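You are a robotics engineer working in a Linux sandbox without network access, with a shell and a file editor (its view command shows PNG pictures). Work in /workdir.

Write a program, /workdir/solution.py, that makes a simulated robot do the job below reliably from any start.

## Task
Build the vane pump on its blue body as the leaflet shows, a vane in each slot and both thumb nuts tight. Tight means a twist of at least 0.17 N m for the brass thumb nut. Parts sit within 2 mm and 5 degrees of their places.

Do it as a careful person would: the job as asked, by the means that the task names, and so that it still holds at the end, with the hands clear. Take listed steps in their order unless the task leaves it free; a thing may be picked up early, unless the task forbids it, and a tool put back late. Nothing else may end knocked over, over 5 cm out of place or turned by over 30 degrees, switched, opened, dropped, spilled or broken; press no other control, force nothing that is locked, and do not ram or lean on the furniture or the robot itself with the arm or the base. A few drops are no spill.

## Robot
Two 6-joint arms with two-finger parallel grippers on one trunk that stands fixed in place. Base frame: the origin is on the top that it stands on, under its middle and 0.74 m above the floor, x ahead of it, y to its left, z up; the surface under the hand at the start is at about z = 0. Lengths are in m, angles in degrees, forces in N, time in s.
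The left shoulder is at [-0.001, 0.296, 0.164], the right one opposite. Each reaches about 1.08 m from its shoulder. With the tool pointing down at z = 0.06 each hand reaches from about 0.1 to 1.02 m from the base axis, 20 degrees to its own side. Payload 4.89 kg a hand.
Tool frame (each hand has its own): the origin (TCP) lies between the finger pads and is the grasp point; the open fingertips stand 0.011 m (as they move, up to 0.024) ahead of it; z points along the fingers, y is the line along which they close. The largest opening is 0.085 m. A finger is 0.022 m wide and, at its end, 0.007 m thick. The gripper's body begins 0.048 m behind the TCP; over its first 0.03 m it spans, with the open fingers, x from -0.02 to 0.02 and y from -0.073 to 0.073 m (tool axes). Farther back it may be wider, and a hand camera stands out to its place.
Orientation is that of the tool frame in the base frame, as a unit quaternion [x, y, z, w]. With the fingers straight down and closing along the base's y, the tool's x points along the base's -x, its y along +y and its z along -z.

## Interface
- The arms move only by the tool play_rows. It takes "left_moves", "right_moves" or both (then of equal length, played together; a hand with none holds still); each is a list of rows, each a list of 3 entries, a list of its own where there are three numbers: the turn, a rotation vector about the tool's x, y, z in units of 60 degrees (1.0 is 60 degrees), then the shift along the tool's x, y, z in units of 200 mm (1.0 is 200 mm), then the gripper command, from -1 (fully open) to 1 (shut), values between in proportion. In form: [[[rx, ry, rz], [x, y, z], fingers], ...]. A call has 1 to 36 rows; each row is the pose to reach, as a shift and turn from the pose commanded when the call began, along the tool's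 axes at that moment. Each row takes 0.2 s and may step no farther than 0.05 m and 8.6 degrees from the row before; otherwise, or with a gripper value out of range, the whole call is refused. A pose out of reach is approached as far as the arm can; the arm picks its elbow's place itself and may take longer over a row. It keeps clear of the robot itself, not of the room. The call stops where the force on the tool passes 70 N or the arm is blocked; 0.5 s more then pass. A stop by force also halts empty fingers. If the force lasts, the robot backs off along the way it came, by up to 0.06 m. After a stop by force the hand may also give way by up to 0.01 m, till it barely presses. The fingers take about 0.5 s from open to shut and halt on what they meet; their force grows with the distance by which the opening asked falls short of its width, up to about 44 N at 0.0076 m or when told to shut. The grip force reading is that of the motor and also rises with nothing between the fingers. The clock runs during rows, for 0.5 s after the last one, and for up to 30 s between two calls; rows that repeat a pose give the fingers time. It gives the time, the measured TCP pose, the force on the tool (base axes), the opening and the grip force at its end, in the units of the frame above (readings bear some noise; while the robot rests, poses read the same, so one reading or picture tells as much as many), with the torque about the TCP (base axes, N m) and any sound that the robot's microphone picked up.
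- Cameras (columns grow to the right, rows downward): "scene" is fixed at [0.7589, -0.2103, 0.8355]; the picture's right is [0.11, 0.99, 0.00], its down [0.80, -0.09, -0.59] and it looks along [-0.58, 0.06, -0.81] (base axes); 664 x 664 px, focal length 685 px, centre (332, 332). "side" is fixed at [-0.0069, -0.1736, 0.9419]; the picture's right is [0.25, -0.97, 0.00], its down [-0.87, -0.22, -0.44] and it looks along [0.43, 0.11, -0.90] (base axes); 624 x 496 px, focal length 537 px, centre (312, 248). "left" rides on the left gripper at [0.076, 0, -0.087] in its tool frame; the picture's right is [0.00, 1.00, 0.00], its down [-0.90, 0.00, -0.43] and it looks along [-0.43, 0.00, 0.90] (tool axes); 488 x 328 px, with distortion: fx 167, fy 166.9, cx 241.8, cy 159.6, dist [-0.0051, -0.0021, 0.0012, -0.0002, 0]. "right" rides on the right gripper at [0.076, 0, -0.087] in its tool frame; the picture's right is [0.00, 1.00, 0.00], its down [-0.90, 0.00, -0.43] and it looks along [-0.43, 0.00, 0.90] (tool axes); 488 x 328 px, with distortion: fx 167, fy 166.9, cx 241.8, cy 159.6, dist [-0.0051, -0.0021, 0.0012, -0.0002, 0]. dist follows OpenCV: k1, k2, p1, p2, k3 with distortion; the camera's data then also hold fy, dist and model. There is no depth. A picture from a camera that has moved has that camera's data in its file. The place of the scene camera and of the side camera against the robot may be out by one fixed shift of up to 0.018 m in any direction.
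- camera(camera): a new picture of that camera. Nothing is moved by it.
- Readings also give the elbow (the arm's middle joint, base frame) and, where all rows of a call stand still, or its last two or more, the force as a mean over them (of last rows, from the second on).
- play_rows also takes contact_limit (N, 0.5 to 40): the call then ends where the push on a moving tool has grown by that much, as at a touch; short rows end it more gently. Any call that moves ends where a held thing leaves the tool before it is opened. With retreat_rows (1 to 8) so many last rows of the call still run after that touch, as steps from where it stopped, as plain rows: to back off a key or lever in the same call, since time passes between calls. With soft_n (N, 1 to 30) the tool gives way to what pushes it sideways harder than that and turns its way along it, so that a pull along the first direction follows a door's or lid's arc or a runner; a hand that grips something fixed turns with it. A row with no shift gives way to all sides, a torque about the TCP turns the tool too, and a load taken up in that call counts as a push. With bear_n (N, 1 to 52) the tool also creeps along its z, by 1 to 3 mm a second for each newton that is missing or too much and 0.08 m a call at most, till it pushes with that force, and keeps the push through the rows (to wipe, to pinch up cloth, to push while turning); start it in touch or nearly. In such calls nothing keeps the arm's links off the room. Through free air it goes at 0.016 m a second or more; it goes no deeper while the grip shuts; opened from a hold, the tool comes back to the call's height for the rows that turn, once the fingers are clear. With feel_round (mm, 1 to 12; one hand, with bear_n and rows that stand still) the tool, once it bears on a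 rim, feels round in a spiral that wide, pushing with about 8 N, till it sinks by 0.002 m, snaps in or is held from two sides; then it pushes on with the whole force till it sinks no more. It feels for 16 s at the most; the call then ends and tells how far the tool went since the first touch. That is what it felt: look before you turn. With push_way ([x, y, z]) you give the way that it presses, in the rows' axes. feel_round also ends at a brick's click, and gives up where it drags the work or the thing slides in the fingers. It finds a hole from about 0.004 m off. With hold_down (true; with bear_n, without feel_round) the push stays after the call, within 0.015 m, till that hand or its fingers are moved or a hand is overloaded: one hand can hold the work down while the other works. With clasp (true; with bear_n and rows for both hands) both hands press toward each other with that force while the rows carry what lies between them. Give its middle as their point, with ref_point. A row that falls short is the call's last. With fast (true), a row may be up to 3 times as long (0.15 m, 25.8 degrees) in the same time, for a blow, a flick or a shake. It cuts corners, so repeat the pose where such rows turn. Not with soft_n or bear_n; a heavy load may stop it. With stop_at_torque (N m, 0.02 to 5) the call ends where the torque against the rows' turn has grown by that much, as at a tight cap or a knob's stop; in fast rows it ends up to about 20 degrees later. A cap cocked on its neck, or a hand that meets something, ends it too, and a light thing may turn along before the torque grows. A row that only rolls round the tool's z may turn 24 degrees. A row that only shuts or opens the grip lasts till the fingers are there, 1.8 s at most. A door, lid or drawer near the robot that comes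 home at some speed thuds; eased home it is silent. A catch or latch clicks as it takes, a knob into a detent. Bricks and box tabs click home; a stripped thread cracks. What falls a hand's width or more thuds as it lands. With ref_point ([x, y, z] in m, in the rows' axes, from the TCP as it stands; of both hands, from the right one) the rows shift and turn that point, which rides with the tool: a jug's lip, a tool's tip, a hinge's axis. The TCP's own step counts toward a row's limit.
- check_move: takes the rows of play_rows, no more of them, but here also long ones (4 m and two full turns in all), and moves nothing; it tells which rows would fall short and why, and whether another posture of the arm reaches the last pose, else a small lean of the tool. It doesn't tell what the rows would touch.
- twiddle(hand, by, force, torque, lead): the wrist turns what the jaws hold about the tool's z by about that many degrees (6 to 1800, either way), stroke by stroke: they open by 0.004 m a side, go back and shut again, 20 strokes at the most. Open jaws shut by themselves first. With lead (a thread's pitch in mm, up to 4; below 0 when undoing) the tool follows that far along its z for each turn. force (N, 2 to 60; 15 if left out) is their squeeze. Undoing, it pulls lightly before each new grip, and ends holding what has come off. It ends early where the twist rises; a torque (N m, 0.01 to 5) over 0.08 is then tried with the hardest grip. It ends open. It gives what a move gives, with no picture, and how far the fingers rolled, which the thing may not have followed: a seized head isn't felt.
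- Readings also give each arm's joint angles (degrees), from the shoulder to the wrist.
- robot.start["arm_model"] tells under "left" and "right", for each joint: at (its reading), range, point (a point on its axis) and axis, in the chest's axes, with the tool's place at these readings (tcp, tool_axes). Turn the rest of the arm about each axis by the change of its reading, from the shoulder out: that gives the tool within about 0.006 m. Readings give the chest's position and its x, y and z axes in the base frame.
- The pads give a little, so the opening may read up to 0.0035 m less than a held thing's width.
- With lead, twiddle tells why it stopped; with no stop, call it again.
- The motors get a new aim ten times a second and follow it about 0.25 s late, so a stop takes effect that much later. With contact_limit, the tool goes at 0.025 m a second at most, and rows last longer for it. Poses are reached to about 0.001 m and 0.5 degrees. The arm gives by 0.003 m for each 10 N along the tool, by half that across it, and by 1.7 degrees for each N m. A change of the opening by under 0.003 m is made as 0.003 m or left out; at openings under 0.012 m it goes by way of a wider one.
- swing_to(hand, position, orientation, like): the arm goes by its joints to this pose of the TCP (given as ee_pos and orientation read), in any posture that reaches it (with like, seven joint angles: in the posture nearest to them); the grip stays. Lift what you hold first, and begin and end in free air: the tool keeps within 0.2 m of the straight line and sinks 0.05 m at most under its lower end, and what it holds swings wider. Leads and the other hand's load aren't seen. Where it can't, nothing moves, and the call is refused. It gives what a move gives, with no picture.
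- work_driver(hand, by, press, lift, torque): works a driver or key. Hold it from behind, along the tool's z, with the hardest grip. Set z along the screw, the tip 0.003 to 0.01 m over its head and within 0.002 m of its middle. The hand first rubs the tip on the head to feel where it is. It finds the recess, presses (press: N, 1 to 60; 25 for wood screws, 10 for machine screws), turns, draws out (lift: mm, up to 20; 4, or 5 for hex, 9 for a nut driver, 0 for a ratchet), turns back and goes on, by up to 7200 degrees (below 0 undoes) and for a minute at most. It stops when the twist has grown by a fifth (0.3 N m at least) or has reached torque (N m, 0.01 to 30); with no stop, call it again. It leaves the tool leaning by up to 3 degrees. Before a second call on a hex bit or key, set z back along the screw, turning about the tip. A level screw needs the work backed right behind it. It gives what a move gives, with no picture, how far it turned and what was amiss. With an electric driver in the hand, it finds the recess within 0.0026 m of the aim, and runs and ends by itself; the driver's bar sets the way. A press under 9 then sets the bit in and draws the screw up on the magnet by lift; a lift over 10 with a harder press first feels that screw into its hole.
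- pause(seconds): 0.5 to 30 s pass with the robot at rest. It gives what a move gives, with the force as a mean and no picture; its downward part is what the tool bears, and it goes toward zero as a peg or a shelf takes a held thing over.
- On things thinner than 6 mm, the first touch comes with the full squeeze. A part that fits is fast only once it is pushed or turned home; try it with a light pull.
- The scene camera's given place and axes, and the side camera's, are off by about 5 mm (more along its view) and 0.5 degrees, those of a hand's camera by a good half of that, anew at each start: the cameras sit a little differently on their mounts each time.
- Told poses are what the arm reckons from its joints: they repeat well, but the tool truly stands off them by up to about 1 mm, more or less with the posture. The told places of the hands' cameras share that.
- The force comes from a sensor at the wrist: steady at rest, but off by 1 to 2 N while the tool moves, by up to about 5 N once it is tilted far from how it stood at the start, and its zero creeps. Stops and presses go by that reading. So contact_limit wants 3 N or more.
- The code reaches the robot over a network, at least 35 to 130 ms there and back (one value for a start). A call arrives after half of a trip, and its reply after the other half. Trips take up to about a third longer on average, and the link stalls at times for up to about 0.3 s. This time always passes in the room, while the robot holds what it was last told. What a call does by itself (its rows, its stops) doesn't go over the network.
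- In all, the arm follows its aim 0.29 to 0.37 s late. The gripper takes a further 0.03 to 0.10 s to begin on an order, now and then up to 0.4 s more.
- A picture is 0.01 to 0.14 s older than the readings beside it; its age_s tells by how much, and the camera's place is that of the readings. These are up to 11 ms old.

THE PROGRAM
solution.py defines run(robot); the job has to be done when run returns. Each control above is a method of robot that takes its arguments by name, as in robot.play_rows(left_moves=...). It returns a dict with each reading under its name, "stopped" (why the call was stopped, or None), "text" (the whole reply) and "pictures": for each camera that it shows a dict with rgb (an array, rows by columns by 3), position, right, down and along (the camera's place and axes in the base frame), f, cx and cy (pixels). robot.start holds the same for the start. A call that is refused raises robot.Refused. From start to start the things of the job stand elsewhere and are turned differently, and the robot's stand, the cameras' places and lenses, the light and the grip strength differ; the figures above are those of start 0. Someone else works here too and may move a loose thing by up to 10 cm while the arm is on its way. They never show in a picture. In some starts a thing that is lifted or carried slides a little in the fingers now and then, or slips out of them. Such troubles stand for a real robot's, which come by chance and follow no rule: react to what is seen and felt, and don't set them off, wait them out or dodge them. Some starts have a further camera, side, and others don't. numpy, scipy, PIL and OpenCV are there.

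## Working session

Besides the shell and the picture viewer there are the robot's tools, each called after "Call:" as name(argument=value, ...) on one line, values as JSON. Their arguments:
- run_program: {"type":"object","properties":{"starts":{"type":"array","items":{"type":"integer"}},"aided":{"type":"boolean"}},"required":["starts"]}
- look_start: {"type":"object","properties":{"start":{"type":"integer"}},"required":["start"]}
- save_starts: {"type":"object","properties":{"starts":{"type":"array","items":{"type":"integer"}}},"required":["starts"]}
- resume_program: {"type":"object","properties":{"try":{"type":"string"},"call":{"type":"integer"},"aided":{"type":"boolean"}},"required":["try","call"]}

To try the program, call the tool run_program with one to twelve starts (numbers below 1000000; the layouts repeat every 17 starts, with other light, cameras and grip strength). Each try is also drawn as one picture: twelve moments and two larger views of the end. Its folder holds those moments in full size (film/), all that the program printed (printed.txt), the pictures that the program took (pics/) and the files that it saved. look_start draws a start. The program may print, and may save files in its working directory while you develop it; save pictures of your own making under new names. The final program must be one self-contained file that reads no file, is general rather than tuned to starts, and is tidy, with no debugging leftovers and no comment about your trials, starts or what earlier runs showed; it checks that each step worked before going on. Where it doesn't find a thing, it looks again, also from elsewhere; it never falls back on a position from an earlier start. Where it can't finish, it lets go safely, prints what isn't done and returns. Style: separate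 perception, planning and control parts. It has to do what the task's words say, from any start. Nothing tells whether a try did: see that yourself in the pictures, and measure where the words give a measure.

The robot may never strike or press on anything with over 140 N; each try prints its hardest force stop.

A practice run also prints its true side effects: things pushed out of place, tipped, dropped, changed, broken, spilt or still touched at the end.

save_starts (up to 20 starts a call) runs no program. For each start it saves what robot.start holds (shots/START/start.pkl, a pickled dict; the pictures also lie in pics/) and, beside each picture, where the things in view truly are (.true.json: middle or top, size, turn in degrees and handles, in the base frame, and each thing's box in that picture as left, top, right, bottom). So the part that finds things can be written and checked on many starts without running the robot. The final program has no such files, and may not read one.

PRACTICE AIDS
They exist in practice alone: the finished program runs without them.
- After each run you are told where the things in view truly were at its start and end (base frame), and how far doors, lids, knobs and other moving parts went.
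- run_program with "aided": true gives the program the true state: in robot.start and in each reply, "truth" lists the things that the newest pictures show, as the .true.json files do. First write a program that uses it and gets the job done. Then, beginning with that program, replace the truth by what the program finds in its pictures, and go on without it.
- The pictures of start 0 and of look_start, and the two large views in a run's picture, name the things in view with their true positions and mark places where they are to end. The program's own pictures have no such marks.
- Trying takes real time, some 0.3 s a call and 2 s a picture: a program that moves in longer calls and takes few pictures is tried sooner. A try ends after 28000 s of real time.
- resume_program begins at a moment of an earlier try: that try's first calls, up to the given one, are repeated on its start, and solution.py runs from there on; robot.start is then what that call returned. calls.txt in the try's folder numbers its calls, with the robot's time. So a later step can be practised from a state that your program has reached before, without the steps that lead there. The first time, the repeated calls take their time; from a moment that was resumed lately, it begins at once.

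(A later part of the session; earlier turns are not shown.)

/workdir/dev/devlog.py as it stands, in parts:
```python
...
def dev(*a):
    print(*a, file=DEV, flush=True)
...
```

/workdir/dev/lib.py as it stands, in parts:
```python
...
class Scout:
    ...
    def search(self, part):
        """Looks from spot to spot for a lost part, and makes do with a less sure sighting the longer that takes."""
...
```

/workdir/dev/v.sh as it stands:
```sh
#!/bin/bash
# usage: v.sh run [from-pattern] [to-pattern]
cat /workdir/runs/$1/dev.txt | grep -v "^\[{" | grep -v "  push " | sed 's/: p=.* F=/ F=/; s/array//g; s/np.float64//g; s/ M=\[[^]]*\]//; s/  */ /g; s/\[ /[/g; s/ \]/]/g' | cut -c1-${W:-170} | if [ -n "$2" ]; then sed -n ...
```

```bash
cd /workdir/runs/033_start33 && ls; grep -n -i "force" calls.txt | head; head -5 calls.txt; grep -n "70 N\|passed\|leant" dev.txt | cut -c1-300 | head -20
```

```text
calls.txt
dev.txt
film
film.png
log.pkl
pics
printed.txt
solution.py
1 0.1 s camera
2 0.1 s camera
3 5.1 s play_rows
4 9.8 s play_rows
5 14.7 s play_rows
579: 1986.1 l shut: p=[420.9    2.91  27.25] yaw=-10.33 F=[0.1 0.8 0.5] M=[-0.15  0.03 -0.02] w=0.0 g=29.3 ['stops so far: 1, the hardest at 219 N', 'stopped in row 1 (left hand): the force on the tool passed its limit at 219 N (the readings are from after the stop); the commanded pose is now the me
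580: 1986.1 l TROUBLE the vane isn't between the fingers: p=[420.9    2.91  27.25] yaw=-10.33 F=[0.1 0.8 0.5] M=[-0.15  0.03 -0.02] w=0.0 g=29.3 ['stops so far: 1, the hardest at 219 N', 'stopped in row 1 (left hand): the force on the tool passed its limit at 219 N (the readings are from after the s
708: 2679.5 l shut: p=[468.81  45.15  27.73] yaw=-24.71 F=[0.3 0.8 1.5] M=[-0.17  0.06 -0.06] w=0.0 g=30.1 ['stops so far: 2, the hardest at 219 N', 'stopped in row 1 (left hand): the force on the tool passed its limit at 70 N (the readings are from after the stop); the commanded pose is now the mea
709: 2679.5 l TROUBLE the vane isn't between the fingers: p=[468.81  45.15  27.73] yaw=-24.71 F=[0.3 0.8 1.5] M=[-0.17  0.06 -0.06] w=0.0 g=30.1 ['stops so far: 2, the hardest at 219 N', 'stopped in row 1 (left hand): the force on the tool passed its limit at 70 N (the readings are from after the st
725: 2745.5 l shut: p=[477.35  60.48  27.41] yaw=-25.29 F=[-0.5  1.   2.9] M=[-0.14  0.07 -0.03] w=0.0 g=32.4 ['stops so far: 3, the hardest at 219 N', 'stopped in row 1 (left hand): the force on the tool passed its limit at 70 N (the readings are from after the stop); the commanded pose is now the 
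726: 2745.5 l TROUBLE the vane isn't between the fingers: p=[477.35  60.48  27.41] yaw=-25.29 F=[-0.5  1.   2.9] M=[-0.14  0.07 -0.03] w=0.0 g=32.4 ['stops so far: 3, the hardest at 219 N', 'stopped in row 1 (left hand): the force on the tool passed its limit at 70 N (the readings are from after the
```

```bash
cd /workdir/dev && W=210 ./v.sh 033_start33 "== vane 6" | grep -v "check\|  slot\|  last\|holder\|opened" | sed 's/\], \([0-9]*\), (*\([0-9.-]*\))*, [0-9]*)/] \1 \2)/g' | head -75
```

```text
== vane 6 
 pinches {'left': 84, 'right': 62} spots 8
 plan left grasp [0. 21.35 -6.74] [-90. 35. -180.] w 14.8 goal [400. -105.42 26.] [-90. 0. 180.] drop 0.0 leans 55 35
 1852.6 l shut F=[-2. -0.1 0.3] w=14.5 g=39.6 
 1873.7 l set down [0.01 0.45 0.24] [0.65 0.16 0.02] F=[-1.3 0.3 1.6] w=14.5 g=40.0 
 stock [400. -105.] [189, 190, 191]
== vane 6 
 plan left grasp [0. 0. 40.41] [180. -0. 0.] w 4.9 goal [272.43 45.01 40.] [-150.07 0. 0.] drop 12 leans 0 0
 located 192 [401.02 -105.79 0.] [89.85 0. -0.] 0.76 41 T d=[-0. -0.2 0.] yaw=-1 tilt=0
 located 193 [400.92 -106.13 0.] [89.5 0. -0.] 0.82 81 T d=[0.1 0.1 0.] yaw=-1 tilt=0
 1905.5 l shut F=[-0.2 0.2 0.8] w=5.3 g=37.3 
 in hand 194 T d=[-0.1 0.2 0.3] yaw=-0 tilt=1
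 1909.1 l TROUBLE the part slipped from the fingers F=[-0.1 0.6 0.2] w=0.0 g=31.6 ['heard: thud', 'stopped in row 5 (left hand): the held thing left the tool; the commanded pose is now the measured one']
== vane 6 recover
 stock [401. -106.] [195, 196, 197]
 slot vane [223. -79.] 0.06 81
 slot vane [203. -122.] 0.05 46
 slot vane [185. -167.] 0.03 42
 slot vane [188. -64.] 0.07 81
 slot vane [168. -108.] 0.05 60
 slot vane [153. -152.] 0.04 42
 last vane [400. -106.] 0.01 111
 fits vane [195, 196, 197] [([420, 5, 2] 90 0.74), ([420, 5, 2] 90 0.74), ([516, -78, 13] 0 0.09), ([516, -78, 7] 90 0.05)] T [([420, 5, 3], 90)]
 fits vane [198, 199, 200] [([420, 5, 2] 90 0.86), ([420, 5, 2] 90 0.86), ([420, 5, 2] 90 0.86), ([420, 5, 3] 91 0.82)] T [([420, 5, 3], 90)]
 => [417.88 -7.73 2.45] [170.17 -0. 90.] 0.86 T d=[-0.1 -0.1 0.5] yaw=-0 tilt=90
 pinches {'left': 39, 'right': 39} spots 8
 plan left grasp [0. 22.33 13.] [180. 0. 90.] w 26 goal [400. -117.91 2.45] [-180. 0. 90.] drop 0.0 leans 0 0
 1986.1 l shut F=[0.1 0.8 0.5] w=0.0 g=29.3 ['stops so far: 1, the hardest at 219 N', 'stopped in row 1 (left hand): the force on the tool passed its limit at 219 N (the readings are from after the stop); the c
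 1986.1 l TROUBLE the vane isn't between the fingers F=[0.1 0.8 0.5] w=0.0 g=29.3 ['stops so far: 1, the hardest at 219 N', 'stopped in row 1 (left hand): the force on the tool passed its limit at 219 N (the re
== vane 6 recover
 stock [420. 5.] [201, 202, 203]
 slot vane [220. -78.] 0.05 42
 slot vane [201. -123.] 0.02 24
 slot vane [187. -171.] 0.0 8
 slot vane [185. -64.] 0.08 42
 slot vane [167. -109.] 0.0 3
 slot vane [149. -154.] 0.0 0
 fits vane [201, 202, 203] [([433, 25, 2] 90 0.82), ([433, 25, 2] 90 0.82), ([534, 153, 2] 90 0.05), ([525, -90, 7] 90 -0.04)] T [([434, 25, 3], 90)]
 fits vane [204, 205, 206] [([434, 25, 2] 90 0.85), ([434, 25, 2] 90 0.84), ([434, 25, 2] 90 0.84), ([434, 25, 3] 92 0.82)] T [([434, 25, 3], 90)]
 => [437.17 37.92 2.47] [-15.77 -0.07 89.95] 0.85 T d=[0.4 -0.4 0.5] yaw=-0 tilt=90
 pinches {'left': 36, 'right': 36} spots 8
 plan left grasp [0.03 22.33 13.] [-0.07 0. -90.] w 26 goal [400. -91.91 2.45] [-0. -0. 90.] drop 0.0 leans 0 0
 2067.1 l shut F=[-1.5 -0.8 7.4] w=0.0 g=30.1 ['stops so far: 1, the hardest at 219 N']
 2067.1 l TROUBLE the vane isn't between the fingers F=[-1.5 -0.8 7.4] w=0.0 g=30.1 ['stops so far: 1, the hardest at 219 N']
== vane 6 recover
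 stock [434. 25.] [207, 208, 209]
 slot vane [220. -78.] 0.04 42
 slot vane [202. -123.] 0.0 1
 slot vane [182. -165.] 0.0 7
 slot vane [185. -64.] 0.06 34
 slot vane [167. -109.] 0.0 0
 slot vane [149. -154.] 0.0 0
 fits vane [207, 208, 209] [([439, 38, 2] 90 0.46), ([439, 38, 2] 90 0.46), ([328, 95, 20] 0 0.38), ([518, -16, 7] 90 0.03)] T [([439, 38, 3], 90)]
 fits vane [210, 211, 212] [([439, 38, 2] 90 0.46), ([439, 38, 2] 90 0.46), ([439, 38, 2] 90 0.46), ([439, 38, 2] 90 0.45)] T [([439, 38, 3], 90)]
 fits vane [213, 214, 215] [([320, 89, 15] 90 0.31), ([319, 94, 20] 0 0.27), ([313, 102, 10] 90 0.21), ([321, 91, 68] 90 0.17)] T [([439, 38, 3], 90)]
 stock [434. 25.] [216, 217, 218]
 slot vane [220. -78.] 0.05 42
 slot vane [202. -123.] 0.0 1
 slot vane [182. -165.] 0.0 7
 slot vane [186. -63.] 0.05 35
 slot vane [167. -109.] 0.0 0
 slot vane [149. -154.] 0.0 0
 fits vane [216, 217, 218] [([439, 38, 2] 90 0.49), ([439, 38, 2] 90 0.48), ([327, 94, 20] 0 0.39), ([327, 92, 21] 11 0.37)] T [([439, 38, 3], 90)]
 fits vane [219, 220, 221] [([439, 38, 3] 89 0.45), ([439, 38, 3] 89 0.45), ([439, 38, 3] 88 0.44), ([439, 38, 3] 90 0.44)] T [([439, 38, 3], 90)]
 fits vane [222, 223, 224] [([292, 106, 20] 0 0.38), ([319, 99, 15] 90 0.3), ([319, 92, 20] 0 0.28), ([317, 93, 20] 0 0.27)] T [([439, 38, 3], 90)]
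 stock [401. -106.] [225, 226, 227]
 slot vane [223. -79.] 0.07 80
 slot vane [202. -122.] 0.04 48
 slot vane [185. -167.] 0.03 42
 slot vane [188. -64.] 0.08 81
 slot vane [168. -107.] 0.05 64
 slot vane [152. -153.] 0.03 42
 fits vane [225, 226, 227] [([439, 38, 2] 90 0.33), ([439, 38, 2] 90 0.33), ([516, -78, 13] 0 0.1), ([513, -78, 13] 16 0.04)] T [([439, 38, 3], 90)]
 stock [290. -95.] [228, 229, 230]
 slot vane [219. -77.] 0.06 90
```

```bash
cd /workdir/runs && cat > /workdir/dev/pin.py <<'E'
import re,glob,os,sys
for f in sorted(glob.glob('/workdir/runs/0[3-9]*_start*/dev.txt')):
    if len(sys.argv)>2 and not re.search(sys.argv[2],f): continue
    L=open(f).read().split('\n'); step=''; pin=False
    for i,l in enumerate(L):
        if l.startswith('=='): step=l.split()[1]
        if 'pinches' in l: pin=True
        if l.startswith('  plan') and pin:
            pin=False
            if step!=sys.argv[1]: continue
            out=[]
            for m in L[i+1:i+12]:
                if m.startswith(('==','  stock')): break
                r=re.search(r'(touched|shut|set down|TROUBLE [^:]*)(.*?): p=\[(.*?)\].*F=\[(.*?)\].* w=(\S+)',m)
                if r: out.append(f"{r[1][-22:]}{re.sub(' +',' ',r[2])[:22] if r[1]=='touched' else ''} z={r[3].split()[2]} Fz={r[4].split()[2]} w={r[5]}" if r[1] in('shut','touched') else r[1][-22:] + (' STOP' if 'passed its' in m else ''))
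            print(f.split('/')[-2][2:],re.sub(r' +',' ',re.sub(r'goal \[.*?(\S+) *\] \[.*?\] drop \S+',r'goalz \1',l[7:])).replace('grasp ',''),'|','; '.join(out))
E
python /workdir/dev/pin.py vane | cut -c1-230
```

```text
0_start1 left [ 0. 24.46 -1.03] [ 90. -55. 180.] w 14.8 goalz 26. leans 35 55 | shut z=40.05 Fz=0.2 w=14.8; set down
0_start1 left [-2.66 21.97 13. ] [-173.1 0. 90. ] w 26 goalz 2.45 leans 2 7 | shut z=28.22 Fz=9.3 w=0.0; 't between the fingers
0_start1 left [ 0. 21.15 32.74] [-90. -35. 0.] w 14.8 goalz 0. leans 55 35 | shut z=23.16 Fz=3. w=14.8; set down
1_start10 left [-4.99 0. 37.3 ] [ 0. -35. 0.] w 4.9 goalz 0. leans 35 35 | shut z=42.36 Fz=-1.9 w=4.8; set down
1_start10 left [ 0. 24.46 27.03] [90. 55. 0.] w 14.8 goalz 0. leans 35 55 | shut z=41.07 Fz=0.7 w=14.8; set down
1_start10 right [10.71 22.38 13. ] [-47.95 0. -90. ] w 26 goalz 2.45 leans 55 48 | shut z=37.31 Fz=-0.9 w=26.0; set down
1_start10 right [ 0. 21.15 32.74] [-90. -35. 0.] w 14.8 goalz 0. leans 55 35 | shut z=23.65 Fz=1.1 w=14.8; set down
1_start10 right [ 0. 21.15 -6.74] [ -90. 35. -180.] w 14.8 goalz 26. leans 55 35 | shut z=25.78 Fz=0.9 w=14.8; UBLE the vane is stuck STOP
1_start10 right [ 0. 21.15 -6.74] [ -90. 35. -180.] w 14.8 goalz 26. leans 55 35 | shut z=23.7 Fz=-0.1 w=14.5; set down
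1_start7 right [ 0. 24.46 -1.03] [ 90. -55. 180.] w 14.8 goalz 26. leans 35 55 | shut z=41.24 Fz=-0.3 w=14.9; set down
1_start7 right [-6.5 22.62 13. ] [176.17 0. 90. ] w 26 goalz 2.45 leans 1 4 | shut z=25.09 Fz=0.3 w=26.0; set down
1_start7 right [ 0. 21.15 -6.74] [-90. 35. 180.] w 14.8 goalz 26. leans 55 35 | shut z=23.35 Fz=1.6 w=14.3; set down
2_start17 right [-2.71 22.17 13. ] [-173.02 0. 90. ] w 26 goalz 2.45 leans 2 7 | shut z=38.48 Fz=0.5 w=25.5; set down
2_start17 right [ 0. 24.66 -1.03] [ 90. -55. 180.] w 14.8 goalz 26. leans 35 55 | shut z=26.64 Fz=1.6 w=14.5; set down
2_start20 left [ 0. 13.74 34.05] [90. 55. -0.] w 14.8 goalz 0. leans 55 55 | shut z=39.59 Fz=-0.8 w=14.4; set down
2_start20 left [ 0. 13.74 34.05] [90. 55. -0.] w 14.8 goalz 0. leans 55 55 | shut z=39.07 Fz=-0.5 w=14.4; set down
2_start20 left [ 0. 13.74 34.05] [90. 55. -0.] w 14.8 goalz 0. leans 55 55 | shut z=39.29 Fz=-0.1 w=14.4; set down
2_start20 left [ 0. 13.74 34.05] [90. 55. -0.] w 14.8 goalz 0. leans 55 55 | shut z=39.14 Fz=-1.3 w=14.4; set down
2_start20 left [ 0. 13.74 34.05] [90. 55. -0.] w 14.8 goalz 0. leans 55 55 | shut z=39.38 Fz=-0.7 w=14.4; set down
2_start20 left [19.41 -0. 13.01] [180. -89.96 0. ] w 4.9 goalz 7.4 leans 0 0 | shut z=26.03 Fz=1. w=4.8; set down
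2_start20 left [18.01 0. -6.68] [180. 35. 180.] w 4.9 goalz 26. leans 55 35 | shut z=25.33 Fz=1.5 w=4.8; set down
2_start20 left [-8. 22.33 13. ] [180. 0. 90.] w 26 goalz 2.45 leans 0 0 | shut z=32.75 Fz=1.4 w=21.2; 't between the fingers
2_start20 left [-4.73 21.83 13. ] [ 12.23 0. -90. ] w 26 goalz 2.45 leans 9 12 | shut z=28.89 Fz=3.7 w=26.0; set down
2_start20 left [ 0. 21.35 32.74] [-90. -35. 0.] w 14.8 goalz 0. leans 55 35 | shut z=23.55 Fz=2.2 w=14.9; set down
2_start22 right [ 0. 22.7 14.89] [-90. -85.25 0. ] w 14.8 goalz 2.45 leans 4 5 | shut z=40.27 Fz=1.1 w=14.9; set down
2_start22 right [ 0. 21.35 32.74] [-90. -35. 0.] w 14.8 goalz 0. leans 55 35 | shut z=23.62 Fz=1.8 w=0.0; 't between the fingers
2_start22 right [ 7.37 23.64 13. ] [-41.19 0. -90. ] w 26 goalz 2.45 leans 35 41 | shut z=27.17 Fz=2.4 w=25.6; set down
2_start22 left [ 0. 21.35 -6.74] [-90. 35. 180.] w 14.8 goalz 26. leans 55 35 | shut z=23.28 Fz=0.9 w=14.4; set down
2_start22 left [ 0. 22.33 13. ] [ 0. 0. -90.] w 26 goalz 2.45 leans 0 0 | shut z=24.9 Fz=0.8 w=25.6; set down
2_start22 left [ 0. 21.35 32.74] [-90. -35. 0.] w 14.8 goalz 0. leans 55 35 | shut z=23.7 Fz=1.6 w=14.9; set down
2_start23 left [-18.01 0. -6.68] [ -0. 35. 180.] w 4.9 goalz 26. leans 55 35 | shut z=25.17 Fz=3. w=4.8; set down
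2_start28 left [ 0. 21.35 32.74] [-90. -35. 0.] w 14.8 goalz 0. leans 55 35 | shut z=37.83 Fz=1.3 w=14.5; set down
2_start30 right [-19.03 -0.59 13. ] [-88.23 0. 90. ] w 26 goalz 7.4 leans 2 2 | shut z=26.46 Fz=0.9 w=25.8; set down
2_start30 right [-18.01 0. 32.68] [ 0. -35. 0.] w 4.9 goalz 0. leans 55 35 | shut z=25.01 Fz=1.8 w=4.9; set down
2_start30 left [-18.01 0. -6.68] [ -0. 35. 180.] w 4.9 goalz 26. leans 55 35 | shut z=39.63 Fz=3.5 w=5.3; set down
2_start31 left [ 0. 21.35 32.74] [-90. -35. 0.] w 14.8 goalz 0. leans 55 35 | shut z=24.02 Fz=1.1 w=14.4; set down
2_start31 left [ 0. 24.66 -1.03] [ 90. -55. 180.] w 14.8 goalz 26. leans 35 55 | shut z=41.38 Fz=1.8 w=14.4; set down
3_start33 left [ 0. 21.35 -6.74] [ -90. 35. -180.] w 14.8 goalz 26. leans 55 35 | shut z=38.19 Fz=0.3 w=14.5; set down
3_start33 left [ 0. 22.33 13. ] [180. 0. 90.] w 26 goalz 2.45 leans 0 0 | shut z=27.25 Fz=0.5 w=0.0; 't between the fingers STOP
3_start33 left [ 0.03 22.33 13. ] [ -0.07 0. -90. ] w 26 goalz 2.45 leans 0 0 | shut z=27.44 Fz=7.4 w=0.0; 't between the fingers
3_start33 left [ 2.2 22.23 13. ] [ -5.66 0. -90. ] w 26 goalz 2.45 leans 1 6 | shut z=25.06 Fz=1.3 w=25.5; ipped from the fingers
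3_start33 left [ 0. 22.33 13. ] [ 0. 0. -90.] w 26 goalz 2.45 leans 0 0 | shut z=27.59 Fz=7.2 w=0.0; 't between the fingers
3_start33 left [ 0. 22.33 13. ] [180. 0. 90.] w 26 goalz 2.45 leans 0 0 | shut z=27.73 Fz=1.5 w=0.0; 't between the fingers STOP
3_start33 left [ 0. 22.33 13. ] [ -0.01 0. -90. ] w 26 goalz 2.45 leans 0 0 | shut z=27.41 Fz=2.9 w=0.0; 't between the fingers STOP
3_start33 left [ 0. 22.33 13. ] [180. 0. 90.] w 26 goalz 2.45 leans 0 0 | touched [0.50221215 0.3595343 z=33.83 Fz=0.2 w=38.5; ething beside the vane
3_start33 left [ 0. 22.33 13. ] [180. 0. 90.] w 26 goalz 2.45 leans 0 0 | touched [-0.60574841 -0.07520 z=29.89 Fz=-0.2 w=38.5; ething beside the vane
3_start33 left [-0. 22.33 13. ] [ 0. 0. -90.] w 26 goalz 2.45 leans 0 0 | touched [-0.82916138 0.236485 z=28.52 Fz=1. w=38.5; ething beside the vane
3_start33 left [-0. 22.33 13. ] [ 0. 0. -90.] w 26 goalz 2.45 leans 0 0 | touched [-0.50931684 0.121714 z=28.71 Fz=1.7 w=38.5; ething beside the vane
3_start33 left [ 0. 8.84 38.04] [-90. -2.95 0. ] w 14.8 goalz 0. leans 1 3 | shut z=38.38 Fz=1.8 w=0.0; 't between the fingers
3_start33 left [-0. -8. 38.47] [-90. 0. 0.] w 14.8 goalz 0. leans 0 0 | ane isn't at its place
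3_start33 right [ 0. 23.05 30.74] [90. 35. 0.] w 14.8 goalz 0. leans 35 35 | ane isn't at its place
3_start33 left [ -0. -13.74 40.05] [-90. 55. 0.] w 14.8 goalz 0. leans 55 55 | ane isn't at its place
3_start33 left [ -0. -23.05 30.74] [-90. 35. 0.] w 14.8 goalz 0. leans 35 35 | ane isn't at its place
3_start33 left [ 0. 8.96 44.42] [-90. -2.43 0. ] w 14.8 goalz 0. leans 0 2 | ane isn't at its place
3_start34 left [ 0. 24.37 28.29] [90. 52.06 0. ] w 14.8 goalz 0. leans 35 52 | shut z=43.9 Fz=3.2 w=0.0; 't between the fingers
3_start34 right [ 0. 21.33 35.78] [-90. -34.9 0. ] w 14.8 goalz 0. leans 55 35 | shut z=37.96 Fz=-1.9 w=14.4; set down
3_start38 right [ 0. 20.5 33.98] [-90. -31.6 0. ] w 14.8 goalz 0. leans 55 32 | shut z=25.1 Fz=0.4 w=14.8; ipped from the fingers
3_start38 right [-19.02 -0.62 13. ] [-88.13 0. 90. ] w 26 goalz 7.4 leans 3 2 | shut z=27.19 Fz=0.4 w=26.0; set down
3_start38 right [-16.03 -0. 13. ] [-90. 0. 90.] w 26 goalz 7.4 leans 0 0 | shut z=24.37 Fz=2.5 w=25.6; set down
3_start38 right [-21.3 0. 26.99] [180. 55. 0.] w 4.9 goalz 0. leans 35 55 | shut z=29.07 Fz=1.3 w=4.7; ipped from the fingers
3_start38 left [-18.01 0. 32.68] [ 0. -35. 0.] w 4.9 goalz 0. leans 55 35 | shut z=25.52 Fz=1.2 w=4.7; ipped from the fingers
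3_start38 left [ 0. 21.34 32.75] [-90. -34.98 0. ] w 14.8 goalz 0. leans 55 35 | shut z=23.7 Fz=0.7 w=14.4; set down
3_start46 right [-2.46 22.2 13. ] [ 6.33 0. -90. ] w 26 goalz 2.45 leans 2 6 | shut z=38.52 Fz=3.4 w=25.6; set down
3_start46 right [ 0. 21.35 32.74] [-90. -35. 0.] w 14.8 goalz 0. leans 55 35 | shut z=23.85 Fz=-0.3 w=14.4; set down
```

```bash
cd /workdir/dev && cat > pin.py <<'E'
import re,glob,os,sys
for f in sorted(glob.glob('/workdir/runs/0[3-9]*_start*/dev.txt')):
    if len(sys.argv)>2 and not re.search(sys.argv[2],f): continue
    L=open(f).read().split('\n'); step=''; pin=False
    for i,l in enumerate(L):
        if l.startswith('=='): step=l.split()[1]
        if 'pinches' in l: pin=True
        if l.startswith('  plan') and pin:
            pin=False
            if step!=sys.argv[1]: continue
            out=[]
            for k,m in enumerate(L[i+1:i+40]):
                if m.startswith(('==','  stock')): break
                r=re.search(r'(touched|shut|set down|TROUBLE [^:]*)(.*?): p=\[(.*?)\].*F=\[(.*?)\].* w=(\S+)',m)
                if r: out.append(f"{r[1][-22:]} z={r[3].split()[2]} Fz={r[4].split()[2]} w={r[5]}" if r[1] in('shut','touched') else r[1][-22:] +(' dz='+r[2].split(']')[0].split()[-1] if r[1]=='set down' else '')+ (' STOP' if 'passed its' in m else ''))
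            after=''
            for m in L[i+2+k:i+2+k+16]:
                if m.startswith('=='): break
                r=re.search(r'check '+sys.argv[1]+r' \[.*?\] (\S+)',m)
                if r and sys.argv[1]!='vane': after+=' chk '+r[1]
                r=re.search(r'fits '+sys.argv[1]+r'.* (T .*)',m)
                if r: after+=' '+r[1]; break
            print(f.split('/')[-2][2:],re.sub(r' +',' ',re.sub(r'goal \[.*?(\S+) *\] \[.*?\] drop \S+',r'goalz \1',l[7:])).replace('grasp ',''),'|','; '.join(out),after)
E
python pin.py shaft | cut -c1-230; python pin.py dowel | cut -c1-230
```

```text
1_start0 right [-19.49 0. 14. ] [ 0. -90. 0.] w 13.2 goalz 7.5 leans 0 0 | shut z=26.69 Fz=-0.6 w=12.0; set down dz=0.24  chk 0.46
1_start0 right [-18.03 0. 57.71] [ -0. -35. 0.] w 16.5 goalz 0. leans 55 35 | shut z=25.74 Fz=-0.9 w=17.1; set down dz=0.3  chk 0.58
1_start0 right [-0. -0. 27.56] [-150. 0. 180.] w 16.5 goalz 96. leans 0 0 | shut z=68.35 Fz=0.8 w=14.8; set down dz=-0.11  chk 0.59
1_start0 right [-0. -0. 27.56] [-150. 0. 180.] w 16.5 goalz 96. leans 0 0 | shut z=68.26 Fz=0.8 w=14.8; set down dz=0.08  chk 0.61
1_start0 right [-0. -0. 27.56] [-150. 0. 180.] w 16.5 goalz 96. leans 0 0 | shut z=68.65 Fz=0.2 w=14.8; set down dz=-0.31  chk 0.61
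1_start0 right [-0. -0. 27.56] [-150. 0. 180.] w 16.5 goalz 96. leans 0 0 | shut z=68.56 Fz=0.4 w=14.8; set down dz=-0.22  chk 0.58
1_start0 right [-0. -0. 27.56] [-150. 0. 180.] w 16.5 goalz 96. leans 0 0 | shut z=68.72 Fz=-0.4 w=14.8; set down dz=-0.28  chk 0.58
1_start0 right [-0. -0. 27.56] [-150. 0. 180.] w 16.5 goalz 96. leans 0 0 | shut z=68.74 Fz=0.5 w=14.8; set down dz=-0.09  chk 0.6
1_start0 right [-0. -0. 27.56] [-150. 0. 180.] w 16.5 goalz 96. leans 0 0 | shut z=68.56 Fz=0.6 w=14.8; set down dz=0.18  chk 0.52
1_start0 right [-0. -0. 27.56] [-150. 0. 180.] w 16.5 goalz 96. leans 0 0 | shut z=68.21 Fz=0.6 w=14.8; set down dz=0.34  chk 0.61
1_start0 right [-0. -0. 27.56] [-150. 0. 180.] w 16.5 goalz 96. leans 0 0 | shut z=68.4 Fz=0.2 w=14.8; set down dz=0.15  chk 0.63
1_start0 right [-0. -0. 27.56] [-150. 0. 180.] w 16.5 goalz 96. leans 0 0 | shut z=68.33 Fz=-0.3 w=14.8; set down dz=0.21  chk 0.54
1_start0 right [-0. -0. 27.56] [-150. 0. 180.] w 16.5 goalz 96. leans 0 0 | shut z=68.62 Fz=0.2 w=14.8; set down dz=-0.28  chk 0.57
1_start0 right [-0. -0. 27.56] [-150. 0. 180.] w 16.5 goalz 96. leans 0 0 | shut z=68.43 Fz=0.5 w=14.8; set down dz=0.22  chk 0.56
1_start0 right [-0. -0. 27.56] [-150. 0. 180.] w 16.5 goalz 96. leans 0 0 | shut z=69.26 Fz=0.2 w=14.8; set down dz=-0.82  chk 0.57
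1_start0 right [-0. -0. 27.56] [-150. 0. 180.] w 16.5 goalz 96. leans 0 0 | shut z=68.41 Fz=0.8 w=14.8; set down dz=-0.17  chk 0.62
1_start0 right [-0. -0. 27.56] [-150. 0. 180.] w 16.5 goalz 96. leans 0 0 | shut z=68.86 Fz=0.8 w=14.8; set down dz=0.18  chk 0.6
1_start0 right [-0. -0. 27.56] [-150. 0. 180.] w 16.5 goalz 96. leans 0 0 | shut z=68.33 Fz=0.5 w=14.8; set down dz=0.31  chk 0.58
1_start0 right [-0. -0. 27.56] [-150. 0. 180.] w 16.5 goalz 96. leans 0 0 | shut z=68.42 Fz=0.3 w=14.8; set down dz=0.03  chk 0.62
1_start0 right [-0. -0. 27.56] [-150. 0. 180.] w 16.5 goalz 96. leans 0 0 | shut z=68.59 Fz=0.1 w=14.8; set down dz=-0.74  chk 0.59
1_start0 right [-0. -0. 27.56] [-150. 0. 180.] w 16.5 goalz 96. leans 0 0 | shut z=68.6 Fz=0.7 w=14.8; set down dz=-0.26  chk 0.57
1_start0 right [-0. -0. 27.56] [-150. 0. 180.] w 16.5 goalz 96. leans 0 0 | shut z=68.92 Fz=0.4 w=14.8; set down dz=-0.28  chk 0.62
1_start12 left [-18.03 0. 57.71] [ -0. -35. 0.] w 16.5 goalz 0. leans 55 35 | shut z=39.94 Fz=-0.4 w=17.1; set down dz=-1.41  chk 0.61
1_start12 left [-0. -0. 27.56] [-120. 0. -180.] w 16.5 goalz 96. leans 0 0 | shut z=68.62 Fz=0.3 w=17.1; set down dz=-0.28  chk 0.58
1_start12 left [-0. -0. 27.56] [-120. 0. -180.] w 16.5 goalz 96. leans 0 0 | shut z=68.37 Fz=0.1 w=17.1; ipped from the fingers  T [([200, 216, 48], 180)]
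1_start12 right [-0. 0. 27.56] [150. 0. 180.] w 16.5 goalz 96. leans 0 0 | shut z=68.2 Fz=0.6 w=14.8; set down dz=0.14  chk 0.54
1_start12 right [-0. 0. 27.56] [150. 0. 180.] w 16.5 goalz 96. leans 0 0 | shut z=68.71 Fz=0.5 w=14.8; set down dz=-0.06  chk 0.58
1_start12 right [-0. 0. 27.56] [150. 0. 180.] w 16.5 goalz 96. leans 0 0 | shut z=68.8 Fz=0.8 w=14.8; set down dz=-0.36  chk 0.52
1_start12 right [-0. 0. 27.56] [150. 0. 180.] w 16.5 goalz 96. leans 0 0 | shut z=68.69 Fz=-0.1 w=14.8; set down dz=-0.15  chk 0.55
1_start12 right [-0. 0. 27.56] [150. 0. 180.] w 16.5 goalz 96. leans 0 0 | shut z=68.42 Fz=0.3 w=14.8; set down dz=-0.08  chk 0.54
1_start12 right [-0. 0. 27.56] [150. 0. 180.] w 16.5 goalz 96. leans 0 0 | shut z=68.5 Fz=0.6 w=14.8; ipped from the fingers  T [([126, 201, 7], 90)]
1_start12 right [-16.34 -0.91 42.36] [ 3.18 84.26 180. ] w 16.5 goalz 7.66 leans 0 6 | shut z=26.52 Fz=-0.3 w=17.1; set down dz=0.1  chk 0.57
1_start12 right [-16.42 -0.91 44. ] [-176.82 90. 0. ] w 16.5 goalz 7.66 leans 0 0 | shut z=25. Fz=1.8 w=17.1; set down dz=0.04  chk 0.55
1_start12 right [-18. -1. 57.71] [ 3.18 -35. 0. ] w 16.5 goalz 0. leans 55 35 | shut z=25.43 Fz=-0.3 w=17.1; set down dz=1.59  chk 0.55
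1_start12 right [-0. 0. 27.56] [120. 0. 180.] w 16.5 goalz 96. leans 0 0 | shut z=68.25 Fz=0. w=17.1; set down dz=-0.1  chk 0.63
1_start12 right [-0. 0. 27.56] [120. 0. 180.] w 16.5 goalz 96. leans 0 0 | shut z=68.45 Fz=-0.2 w=17.1; set down dz=-9.11  chk 0.62
1_start12 right [-0. 0. 27.56] [120. 0. 180.] w 16.5 goalz 96. leans 0 0 | shut z=68.53 Fz=-0.2 w=17.1; set down dz=-0.09  chk 0.6
1_start12 right [-0. 0. 27.56] [120. 0. 180.] w 16.5 goalz 96. leans 0 0 | shut z=68.12 Fz=0.5 w=17.1; set down dz=0.22  chk 0.6
1_start12 right [-0. 0. 27.56] [120. 0. 180.] w 16.5 goalz 96. leans 0 0 | shut z=69.08 Fz=2.2 w=17.1; set down dz=-0.83  chk 0.6
1_start12 right [-0. 0. 27.56] [120. 0. 180.] w 16.5 goalz 96. leans 0 0 | shut z=68.92 Fz=0.5 w=17.1; set down dz=-0.38  chk 0.56
1_start12 right [-0. 0. 27.56] [120. 0. 180.] w 16.5 goalz 96. leans 0 0 | shut z=68.87 Fz=0.8 w=17.1; set down dz=-0.53  chk 0.64
1_start12 right [-0. 0. 27.56] [120. 0. 180.] w 16.5 goalz 96. leans 0 0 | shut z=69.17 Fz=-0.2 w=17.1; set down dz=-0.72  chk 0.56
1_start14 right [-19.44 0. 44. ] [180. 90. 0.] w 16.5 goalz 7.5 leans 0 0 | touched z=130.92 Fz=0.6 w=32.3; thing beside the shaft  T [([275, -256, 53], 12)]
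1_start14 right [-19.44 0. 44. ] [180. 90. 0.] w 16.5 goalz 7.5 leans 0 0 | touched z=75.38 Fz=-0.2 w=32.8; thing beside the shaft  T [([275, -256, 53], 12)]
1_start14 right [-19.44 0. 44. ] [180. 90. 0.] w 16.5 goalz 7.5 leans 0 0 | touched z=66.99 Fz=-1. w=32.8; thing beside the shaft  T [([275, -256, 53], 12)]
1_start14 right [-19.44 0. 44. ] [180. 90. 0.] w 16.5 goalz 7.5 leans 0 0 | touched z=141.67 Fz=-0.7 w=32.8; thing beside the shaft  T [([275, -256, 53], 12)]
1_start14 right [-19.44 0. 44. ] [180. 90. 0.] w 16.5 goalz 7.5 leans 0 0 | touched z=77.28 Fz=-0.8 w=32.3; thing beside the shaft  T [([275, -256, 53], 12)]
1_start14 right [-19.44 0. 44. ] [ 0. -90. 0.] w 16.5 goalz 7.5 leans 0 0 | touched z=71.85 Fz=-1.2 w=32.1; thing beside the shaft  T [([275, -256, 53], 12)]
1_start14 right [-19.44 0. 44. ] [180. 90. 0.] w 16.5 goalz 7.5 leans 0 0 | touched z=139.31 Fz=-0.5 w=32.1; thing beside the shaft  T [([275, -256, 53], 12)]
1_start14 right [-19.44 0. 44. ] [180. 90. 0.] w 16.5 goalz 7.5 leans 0 0 | touched z=75.18 Fz=-1.3 w=32.1; thing beside the shaft  T [([275, -256, 53], 12)]
1_start14 right [-19.44 0. 44. ] [180. 90. 0.] w 16.5 goalz 7.5 leans 0 0 | touched z=76.9 Fz=-1. w=32.3; thing beside the shaft  T [([275, -256, 53], 12)]
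1_start14 right [-19.44 0. 44. ] [180. 90. 0.] w 16.5 goalz 7.5 leans 0 0 | touched z=115.85 Fz=-0.7 w=32.8; thing beside the shaft  T [([275, -256, 53], 12)]
1_start14 right [-1.41 2.44 60.2 ] [-60. -9.86 0. ] w 16.5 goalz 0. leans 5 10 | shut z=65.78 Fz=0.2 w=17.2; set down dz=14.17  chk 0.03 T [([372, -108, 7], 90)]
1_start14 right [-17.18 -0.17 52.12] [ 0.58 -44.98 0. ] w 16.5 goalz 0. leans 35 45 | shut z=39.45 Fz=16.6 w=8.4; 't between the fingers  T [([372, -108, 7], 90)]
1_start14 right [-19.49 0. 14. ] [180. 90. 0.] w 13.2 goalz 7.5 leans 0 0 | shut z=26.79 Fz=-0.1 w=17.2; 't between the fingers  T [([372, -109, 7], 90)]
1_start14 right [-17.95 0.19 50.24] [179.39 51.1 0. ] w 16.5 goalz 0. leans 35 51 | shut z=28.73 Fz=2.6 w=17.2; set down dz=0.22  chk 0.57
1_start14 right [-0. -0. 27.56] [ 90. 0. 180.] w 16.5 goalz 96. leans 0 0 | shut z=68.42 Fz=0.7 w=14.8; set down dz=-0.08  chk 0.54
1_start14 right [ 0. 0. 27.56] [ 90. 0. 180.] w 16.5 goalz 96. leans 0 0 | shut z=68.72 Fz=0.3 w=14.8; ipped from the fingers  T [([358, 115, 48], 180)]
1_start14 right [-0. 0. 27.56] [150. 0. 180.] w 16.5 goalz 96. leans 0 0 | shut z=68.34 Fz=0.7 w=14.8; set down dz=0.  chk 0.54
1_start14 right [-0. 0. 27.56] [150. 0. 180.] w 16.5 goalz 96. leans 0 0 | shut z=69.07 Fz=0.4 w=14.8; set down dz=-0.52  chk 0.52
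1_start14 right [-0. 0. 27.56] [150. 0. 180.] w 16.5 goalz 96. leans 0 0 | shut z=68.87 Fz=0.4 w=14.8; set down dz=-0.33  chk 0.53
1_start3 left [-18.03 0. 57.71] [ -0. -35. 0.] w 16.5 goalz 0. leans 55 35 | shut z=25.66 Fz=1.1 w=17.1; set down dz=-0.46  chk 0.63
1_start5 right [ 0. 0. 100.5] [120. -0. 0.] w 12.0 goalz 8. leans 0 0 | shut z=105.34 Fz=0.1 w=0.0; 't between the fingers  T [([303, -127, 53], 12)]
1_start5 right [ 0. 0. 100.5] [ 0. -0. 0.] w 12.0 goalz 8. leans 0 0 | touched z=143.51 Fz=-0.8 w=28.3; thing beside the shaft  T [([303, -127, 53], 12)]
1_start5 right [-0. -0. 27.56] [-150. 0. 180.] w 16.5 goalz 96. leans 0 0 | touched z=73.16 Fz=-0.5 w=32.9; thing beside the shaft  T [([303, -127, 53], 12)]
1_start5 right [-19.44 0. 44. ] [ 0. -90. 0.] w 16.5 goalz 7.5 leans 0 0 | touched z=77.67 Fz=-0.5 w=32.9; thing beside the shaft  T [([303, -127, 53], 12)]
1_start5 right [-0.67 0. 27.57] [180. -2.35 180. ] w 16.5 goalz 96. leans 0 2 | shut z=107.32 Fz=0.3 w=0.0; 't between the fingers  T [([303, -127, 53], 12)]
1_start5 right [-19.44 0. 44. ] [ 0. -90. 0.] w 16.5 goalz 7.5 leans 0 0 | touched z=71.14 Fz=-0.7 w=32.9; thing beside the shaft  T [([303, -127, 53], 12)]
1_start5 right [-0. -0. 27.56] [-150. 0. 180.] w 16.5 goalz 96. leans 0 0 | touched z=80.24 Fz=0. w=32.9; thing beside the shaft  T [([303, -127, 53], 12)]
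1_start5 right [-19.44 0. 44. ] [ 0. -90. 0.] w 16.5 goalz 7.5 leans 0 0 | touched z=77.77 Fz=-0.4 w=32.9; thing beside the shaft  T [([303, -127, 53], 12)]
1_start6 right [-21.33 0. 49.01] [180. 55. 0.] w 16.5 goalz 0. leans 35 55 | shut z=28.42 Fz=0.4 w=17.0; set down dz=1.2  chk 0.58
1_start6 right [-0.05 0.08 27.56] [120. -0.33 180. ] w 16.5 goalz 96. leans 0 0 | shut z=68.4 Fz=0.9 w=17.0; set down dz=0.05  chk 0.62
1_start6 right [-0. 0. 27.56] [120. 0. 180.] w 16.5 goalz 96. leans 0 0 | shut z=68.78 Fz=1.2 w=17.0; set down dz=-0.34  chk 0.61
1_start6 right [-0. 0. 27.56] [120. 0. 180.] w 16.5 goalz 96. leans 0 0 | shut z=68.95 Fz=1.2 w=17.0; set down dz=-0.41  chk 0.62
1_start6 right [-0. 0. 27.56] [120. 0. 180.] w 16.5 goalz 96. leans 0 0 | shut z=68.49 Fz=1. w=17.0; set down dz=-0.24  chk 0.63
1_start6 right [-0. 0. 27.56] [120. 0. 180.] w 16.5 goalz 96. leans 0 0 | shut z=68.98 Fz=0.9 w=17.0; set down dz=-0.53  chk 0.61
1_start6 right [-0. 0. 27.56] [120. 0. 180.] w 16.5 goalz 96. leans 0 0 | shut z=68.32 Fz=1.2 w=17.0; set down dz=0.13  chk 0.63
1_start6 right [-0. 0. 27.56] [120. 0. 180.] w 16.5 goalz 96. leans 0 0 | shut z=68.43 Fz=0.8 w=17.0; set down dz=0.01  chk 0.63
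1_start6 right [-0. 0. 27.56] [120. 0. 180.] w 16.5 goalz 96. leans 0 0 | shut z=69.16 Fz=0.5 w=17.0; set down dz=-0.52  chk 0.17
1_start6 right [-0. 0. 27.56] [120. 0. 180.] w 16.5 goalz 96. leans 0 0 | shut z=68.36 Fz=0.6 w=17.0; set down dz=0.09  chk 0.22
1_start6 right [-0. 0. 27.56] [120. 0. 180.] w 16.5 goalz 96. leans 0 0 | shut z=68.91 Fz=0.8 w=17.0; set down dz=-16.16  chk 0.17
1_start6 right [-0. 0. 27.56] [120. 0. 180.] w 16.5 goalz 96. leans 0 0 | shut z=68.33 Fz=0.6 w=17.0; set down dz=0.22  chk 0.2
1_start6 right [-0. 0. 27.56] [120. 0. 180.] w 16.5 goalz 96. leans 0 0 | shut z=68.35 Fz=0.1 w=17.0; set down dz=-0.01  chk 0.18
1_start6 right [-0. 0. 27.56] [120. 0. 180.] w 16.5 goalz 96. leans 0 0 | shut z=68.36 Fz=0.8 w=17.0; set down dz=0.09  chk 0.11 T [([156, 80, 48], 180)]
1_start6 right [-0. 0. 27.56] [120. 0. 180.] w 16.5 goalz 96. leans 0 0 | shut z=67.89 Fz=0.9 w=17.0; set down dz=0.65  chk 0.66
1_start6 right [-0. 0. 27.56] [120. 0. 180.] w 16.5 goalz 96. leans 0 0 | shut z=68.1 Fz=0.3 w=17.0; set down dz=0.34  chk 0.65
1_start6 right [-0. 0. 27.56] [120. 0. 180.] w 16.5 goalz 96. leans 0 0 | shut z=68.46 Fz=0.7 w=17.0; set down dz=0.08  chk 0.6
1_start6 right [-0. 0. 27.56] [120. 0. 180.] w 16.5 goalz 96. leans 0 0 | shut z=68.46 Fz=0.8 w=17.0; set down dz=0.09  chk 0.63
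1_start6 right [-0. 0. 27.56] [120. 0. 180.] w 16.5 goalz 96. leans 0 0 | shut z=68.38 Fz=0.2 w=17.0; set down dz=0.07  chk 0.63
1_start6 right [-0. 0. 27.56] [120. 0. 180.] w 16.5 goalz 96. leans 0 0 | shut z=68.25 Fz=0.8 w=17.0; set down dz=-0.  chk 0.6
1_start6 right [-0. 0. 27.56] [120. 0. 180.] w 16.5 goalz 96. leans 0 0 | shut z=68.93 Fz=-0.2 w=17.0; set down dz=-0.59  chk 0.63
1_start6 right [-0. 0. 27.56] [120. 0. 180.] w 16.5 goalz 96. leans 0 0 | shut z=68.76 Fz=0.7 w=17.0; set down dz=-0.22  chk 0.62
1_start7 right [-18.03 0. 57.71] [ -0. -35. 0.] w 16.5 goalz 0. leans 55 35 | shut z=39.78 Fz=1.5 w=17.0; set down dz=-0.18  chk 0.52
2_start17 right [-16.05 2.61 42.53] [170.76 -81.38 180. ] w 16.5 goalz 7.91 leans 0 9 | shut z=29.96 Fz=0.5 w=16.8; set down dz=-0.01  chk 0.37
2_start17 right [-14.84 2.41 58.71] [ -9.24 -35. 0. ] w 16.5 goalz 0. leans 55 35 | shut z=22.95 Fz=3.1 w=17.1; set down dz=0.65  chk 0.55
2_start20 left [-18.03 0. 58.71] [ -0. -35. 0.] w 16.5 goalz 0. leans 55 35 | shut z=45.95 Fz=-0.5 w=14.4; set down dz=-0.02 
2_start20 left [-0. -1.97 40.76] [90. 20. 0.] w 14.8 goalz 0. leans 20 20 | shut z=45.95 Fz=-0.5 w=14.4; set down dz=-0.02 
2_start20 left [-21.33 0. 50.01] [180. 55. 0.] w 16.5 goalz 0. leans 35 55 | shut z=42.53 Fz=0.2 w=17.2; set down dz=-1.11  chk 0.61
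2_start28 left [-18.03 0. 58.71] [ -0. -35. 0.] w 16.5 goalz 0. leans 55 35 | shut z=26.13 Fz=0.9 w=17.2; set down dz=-1.35  chk 0.58
2_start29 right [ 1.82 -3.16 61.03] [120. -12.81 0. ] w 16.5 goalz 0. leans 1 13 | shut z=66.89 Fz=-0.1 w=17.3; set down dz=38.46  chk 0.05 T [([306, -77, 81], 27)]
3_start32 left [-18.06 0. 99.76] [ -0. -35. 0.] w 12.0 goalz 0. leans 55 35 | shut z=40.22 Fz=0.5 w=12.2; set down dz=-1.68  chk 0.01 T [([286, -148, 7], 90)]
3_start34 right [-16.14 -3.38 16.12] [-168.16 89.57 -0. ] w 13.8 goalz 7.98 leans 0 0 | shut z=40.28 Fz=0.6 w=14.1; set down dz=-0.08  chk 0.6
3_start34 right [-17.99 -3.77 79.04] [ 11.84 -55. 0. ] w 12.0 goalz 0. leans 35 55 | shut z=26.35 Fz=2.1 w=12.2; set down dz=-0.82  chk 0.48
3_start40 left [-19.75 0.03 58.68] [ -0.08 -35.08 0. ] w 16.5 goalz 0. leans 55 35 | shut z=41.3 Fz=3.7 w=17.3; set down dz=-1.2  chk 0.36
1_start10 right [-0.93 -1.62 40.37] [60. -6.52 0. ] w 7.8 goalz 0. leans 7 7 | shut z=49.23 Fz=-0.2 w=8.0; set down dz=3.57  chk 0.76
1_start14 left [-15.05 0. 18.26] [ -0. 35. 180.] w 7.8 goalz 48. leans 55 35 | shut z=26.41 Fz=3.3 w=8.0; set down dz=3.11  chk 0.03 T [([384, -222, 4], 90), ([333, -29, 50], 0)]
1_start14 left [-23.06 0. 29.03] [180. 55. 0.] w 7.8 goalz 0. leans 35 55 | shut z=27.15 Fz=1. w=8.0; set down dz=34.4  chk 0.73
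2_start20 left [-19.75 0. 29.74] [ -0. -35. 0.] w 7.8 goalz 0. leans 55 35 | shut z=23.82 Fz=0.4 w=8.0; set down dz=-0.97  chk 0.79
2_start22 right [-16.51 -0. 24. ] [ 90. 0. -90.] w 48 goalz 3.77 leans 0 0 | shut z=21.74 Fz=2.2 w=48.0; set down dz=-0.26  chk 0.56
2_start22 right [-19.75 0. 18.26] [ -0. 35. 180.] w 7.8 goalz 48. leans 55 35 | shut z=23.55 Fz=3.3 w=8.0; set down dz=-0.78  chk 0.79
2_start28 right [-15.05 0. 37.74] [ -0. -35. 0.] w 7.8 goalz 0. leans 55 35 | shut z=33.04 Fz=0.1 w=8.0; set down dz=-1.29  chk 0.11 T [([346, -184, 4], 90), ([333, 70, 50], 0)]
2_start28 right [21.28 1.01 29.26] [ 2.73 54.38 -0. ] w 7.8 goalz 0. leans 35 54 | shut z=26.87 Fz=-0.1 w=8.0; set down dz=-0.27  chk 0.77
2_start31 left [-19.75 0. 18.26] [ -0. 35. 180.] w 7.8 goalz 48. leans 55 35 | shut z=22.83 Fz=2.6 w=8.1; set down dz=1.42  chk 0.74
3_start32 right [-21.46 -1.83 19.8 ] [-175.13 -57.21 -180. ] w 7.8 goalz 48. leans 35 57 | shut z=27.36 Fz=1.5 w=8.0; set down dz=-0.5  chk 0.74
3_start32 right [-23.06 0. 18.97] [180. -55. 180.] w 7.8 goalz 48. leans 35 55 | shut z=26.83 Fz=2.5 w=8.0; set down dz=-0.41  chk 0.77
3_start33 right [-19.75 0. 37.74] [ -0. -35. 0.] w 7.8 goalz 0. leans 55 35 | touched z=28.77 Fz=3.2 w=24.0; thing beside the dowel  T [([333, 71, 50], 1), ([222, -321, 4], 90)]
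3_start33 right [-19.74 0. 37.75] [ -0. -34.96 0. ] w 7.8 goalz 0. leans 55 35 | touched z=28.91 Fz=1.8 w=24.5; thing beside the dowel  T [([333, 71, 50], 1), ([222, -321, 4], 90)]
3_start33 right [-19.75 0. 37.74] [ -0. -35. 0.] w 7.8 goalz 0. leans 55 35 | touched z=27.31 Fz=2.5 w=24.0; thing beside the dowel  T [([333, 71, 50], 1), ([222, -321, 4], 90)]
3_start33 right [19.77 -0. 10.29] [180. 35.08 180. ] w 7.8 goalz 48. leans 55 35 | touched z=33.18 Fz=2.6 w=23.5; thing beside the dowel  T [([333, 71, 50], 1), ([222, -321, 4], 90)]
3_start33 right [17.9 2.68 10.33] [-171.49 35.2 -180. ] w 7.8 goalz 48. leans 55 35 | touched z=26.39 Fz=2.5 w=24.5; thing beside the dowel  T [([333, 71, 50], 1), ([222, -321, 4], 90)]
3_start33 right [-19.75 0. 37.74] [ -0. -35. 0.] w 7.8 goalz 0. leans 55 35 | touched z=33.22 Fz=2.1 w=24.5; thing beside the dowel  T [([333, 71, 50], 1), ([222, -321, 4], 90)]
3_start33 left [-23.06 0. 29.03] [180. 55. 0.] w 7.8 goalz 0. leans 35 55 | shut z=26.79 Fz=0. w=8.0; set down dz=-0.67  chk 0.66
3_start35 left [-21.27 1.06 12.81] [ -2.86 42.09 180. ] w 7.8 goalz 48. leans 55 42 | shut z=37.99 Fz=0. w=8.0; set down dz=-1.  chk 0.09 T [([333, -29, 50], 1), ([340, -314, 4], 90)]
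3_start35 left [-23.06 0. 29.03] [180. 55. 0.] w 7.8 goalz 0. leans 35 55 | shut z=26.99 Fz=0.8 w=8.0; set down dz=1.1  chk 0.66
3_start36 right [-23.06 0. 37.03] [180. 55. 0.] w 7.8 goalz 0. leans 35 55 | shut z=41.55 Fz=0.9 w=8.1; set down dz=0.31  chk 0.87
```

```bash
cd /workdir/dev && W=200 ./v.sh 033_start32 "DROPPED shaft" | grep -v "check\|slot\|last" | sed -n 17,40p
```

```text
 fits shaft [73, 74, 75] [([286, -148, 8], 90, 0.53, 301), ([286, -148, 8], 90, 0.51, 301), ([286, -148, 9], 89, 0.45, 300), ([286, -148, 9], 92, 0.44, 301)] T [([286, -148, 7], 90)]
 fits shaft [76, 77, 78] [([286, -148, 8], 90, 0.51, 295), ([286, -148, 8], 90, 0.5, 295), ([285, -154, 9], 88, 0.48, 295), ([285, -154, 8], 90, 0.46, 295)] T [([286, -148, 7], 90)]
== shaft 
 stock [360. -185.] [79, 80, 81]
 holder [208.36 -149.21 0.] [-101.62 0. 0.] 0.59
 fits shaft [79, 80, 81] [([286, -148, 8], 90, 0.5, 301), ([285, -154, 8], 90, 0.49, 301), ([285, -148, 7], 90, 0.43, 300), ([501, -66, 8], 90, (0.1), 186)] T [([286, -148, 7], 90)]
 fits shaft [82, 83, 84] [([286, -148, 8], 90, 0.49, 295), ([286, -148, 8], 90, 0.48, 295), ([285, -154, 10], 89, 0.47, 295), ([285, -154, 8], 90, 0.42, 295)] T [([286, -148, 7], 90)]
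 => [277.88 -195.47 7.26] [114.4 89.54 34.12] 0.53 T d=[0. 0.2 -0.6] yaw=27 tilt=90
 pinches {'left': 0, 'right': 0} spots 8
 pinches {'left': 0, 'right': 0} spots 8
 944.3 l TROUBLE the shaft is out of reach F=[-0.6 -1.4 -0.7] w=85.1 g=0.0 
== shaft recover
 stock [286. -148.] [85, 86, 87]
 holder [208.47 -148.98 0.] [-101.78 0. 0.] 0.69
 fits shaft [85, 86, 87] [([286, -148, 8], 90, 0.47, 295), ([286, -148, 8], 90, 0.45, 295), ([286, -148, 7], 88, 0.39, 295), ([283, -167, 8], 90, 0.44, 296)] T [([286, -148, 7], 90)]
 fits shaft [88, 89, 90] [([286, -148, 8], 90, 0.43, 295), ([286, -148, 8], 90, 0.43, 295), ([285, -154, 8], 90, 0.34, 295), ([286, -148, 9], 89, 0.33, 297)] T [([286, -148, 7], 90)]
 stock [286. -148.] [91, 92, 93]
 holder [208.5 -149.02 0.] [-101.84 0. 0.] 0.7
 fits shaft [91, 92, 93] [([286, -148, 8], 90, 0.46, 295), ([286, -148, 8], 90, 0.44, 295), ([286, -148, 7], 88, 0.41, 295), ([282, -170, 8], 90, 0.44, 300)] T [([286, -148, 7], 90)]
 fits shaft [94, 95, 96] [([286, -148, 8], 90, 0.47, 295), ([286, -148, 8], 90, 0.46, 295), ([285, -154, 8], 90, 0.38, 295), ([287, -139, 8], 90, 0.26, 295)] T [([286, -148, 7], 90)]
 stock [172. -172.] [97, 98, 99]
 holder [209.5 -149.06 0.] [-102.14 0. 0.] 0.64
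 fits shaft [97, 98, 99] [([287, -149, 8], 90, 0.54, 275), ([287, -149, 8], 90, 0.53, 305), ([286, -155, 8], 90, 0.49, 296), ([278, -150, 22], 90, 0.35, 306)] T [([286, -148, 7], 90)]
 fits shaft [100, 101, 102] [([287, -148, 8], 90, 0.47, 295), ([287, -149, 8], 90, 0.44, 289), ([286, -154, 8], 90, 0.41, 295), ([286, -154, 8], 91, 0.37, 298)] T [([286, -148, 7], 90)]
```

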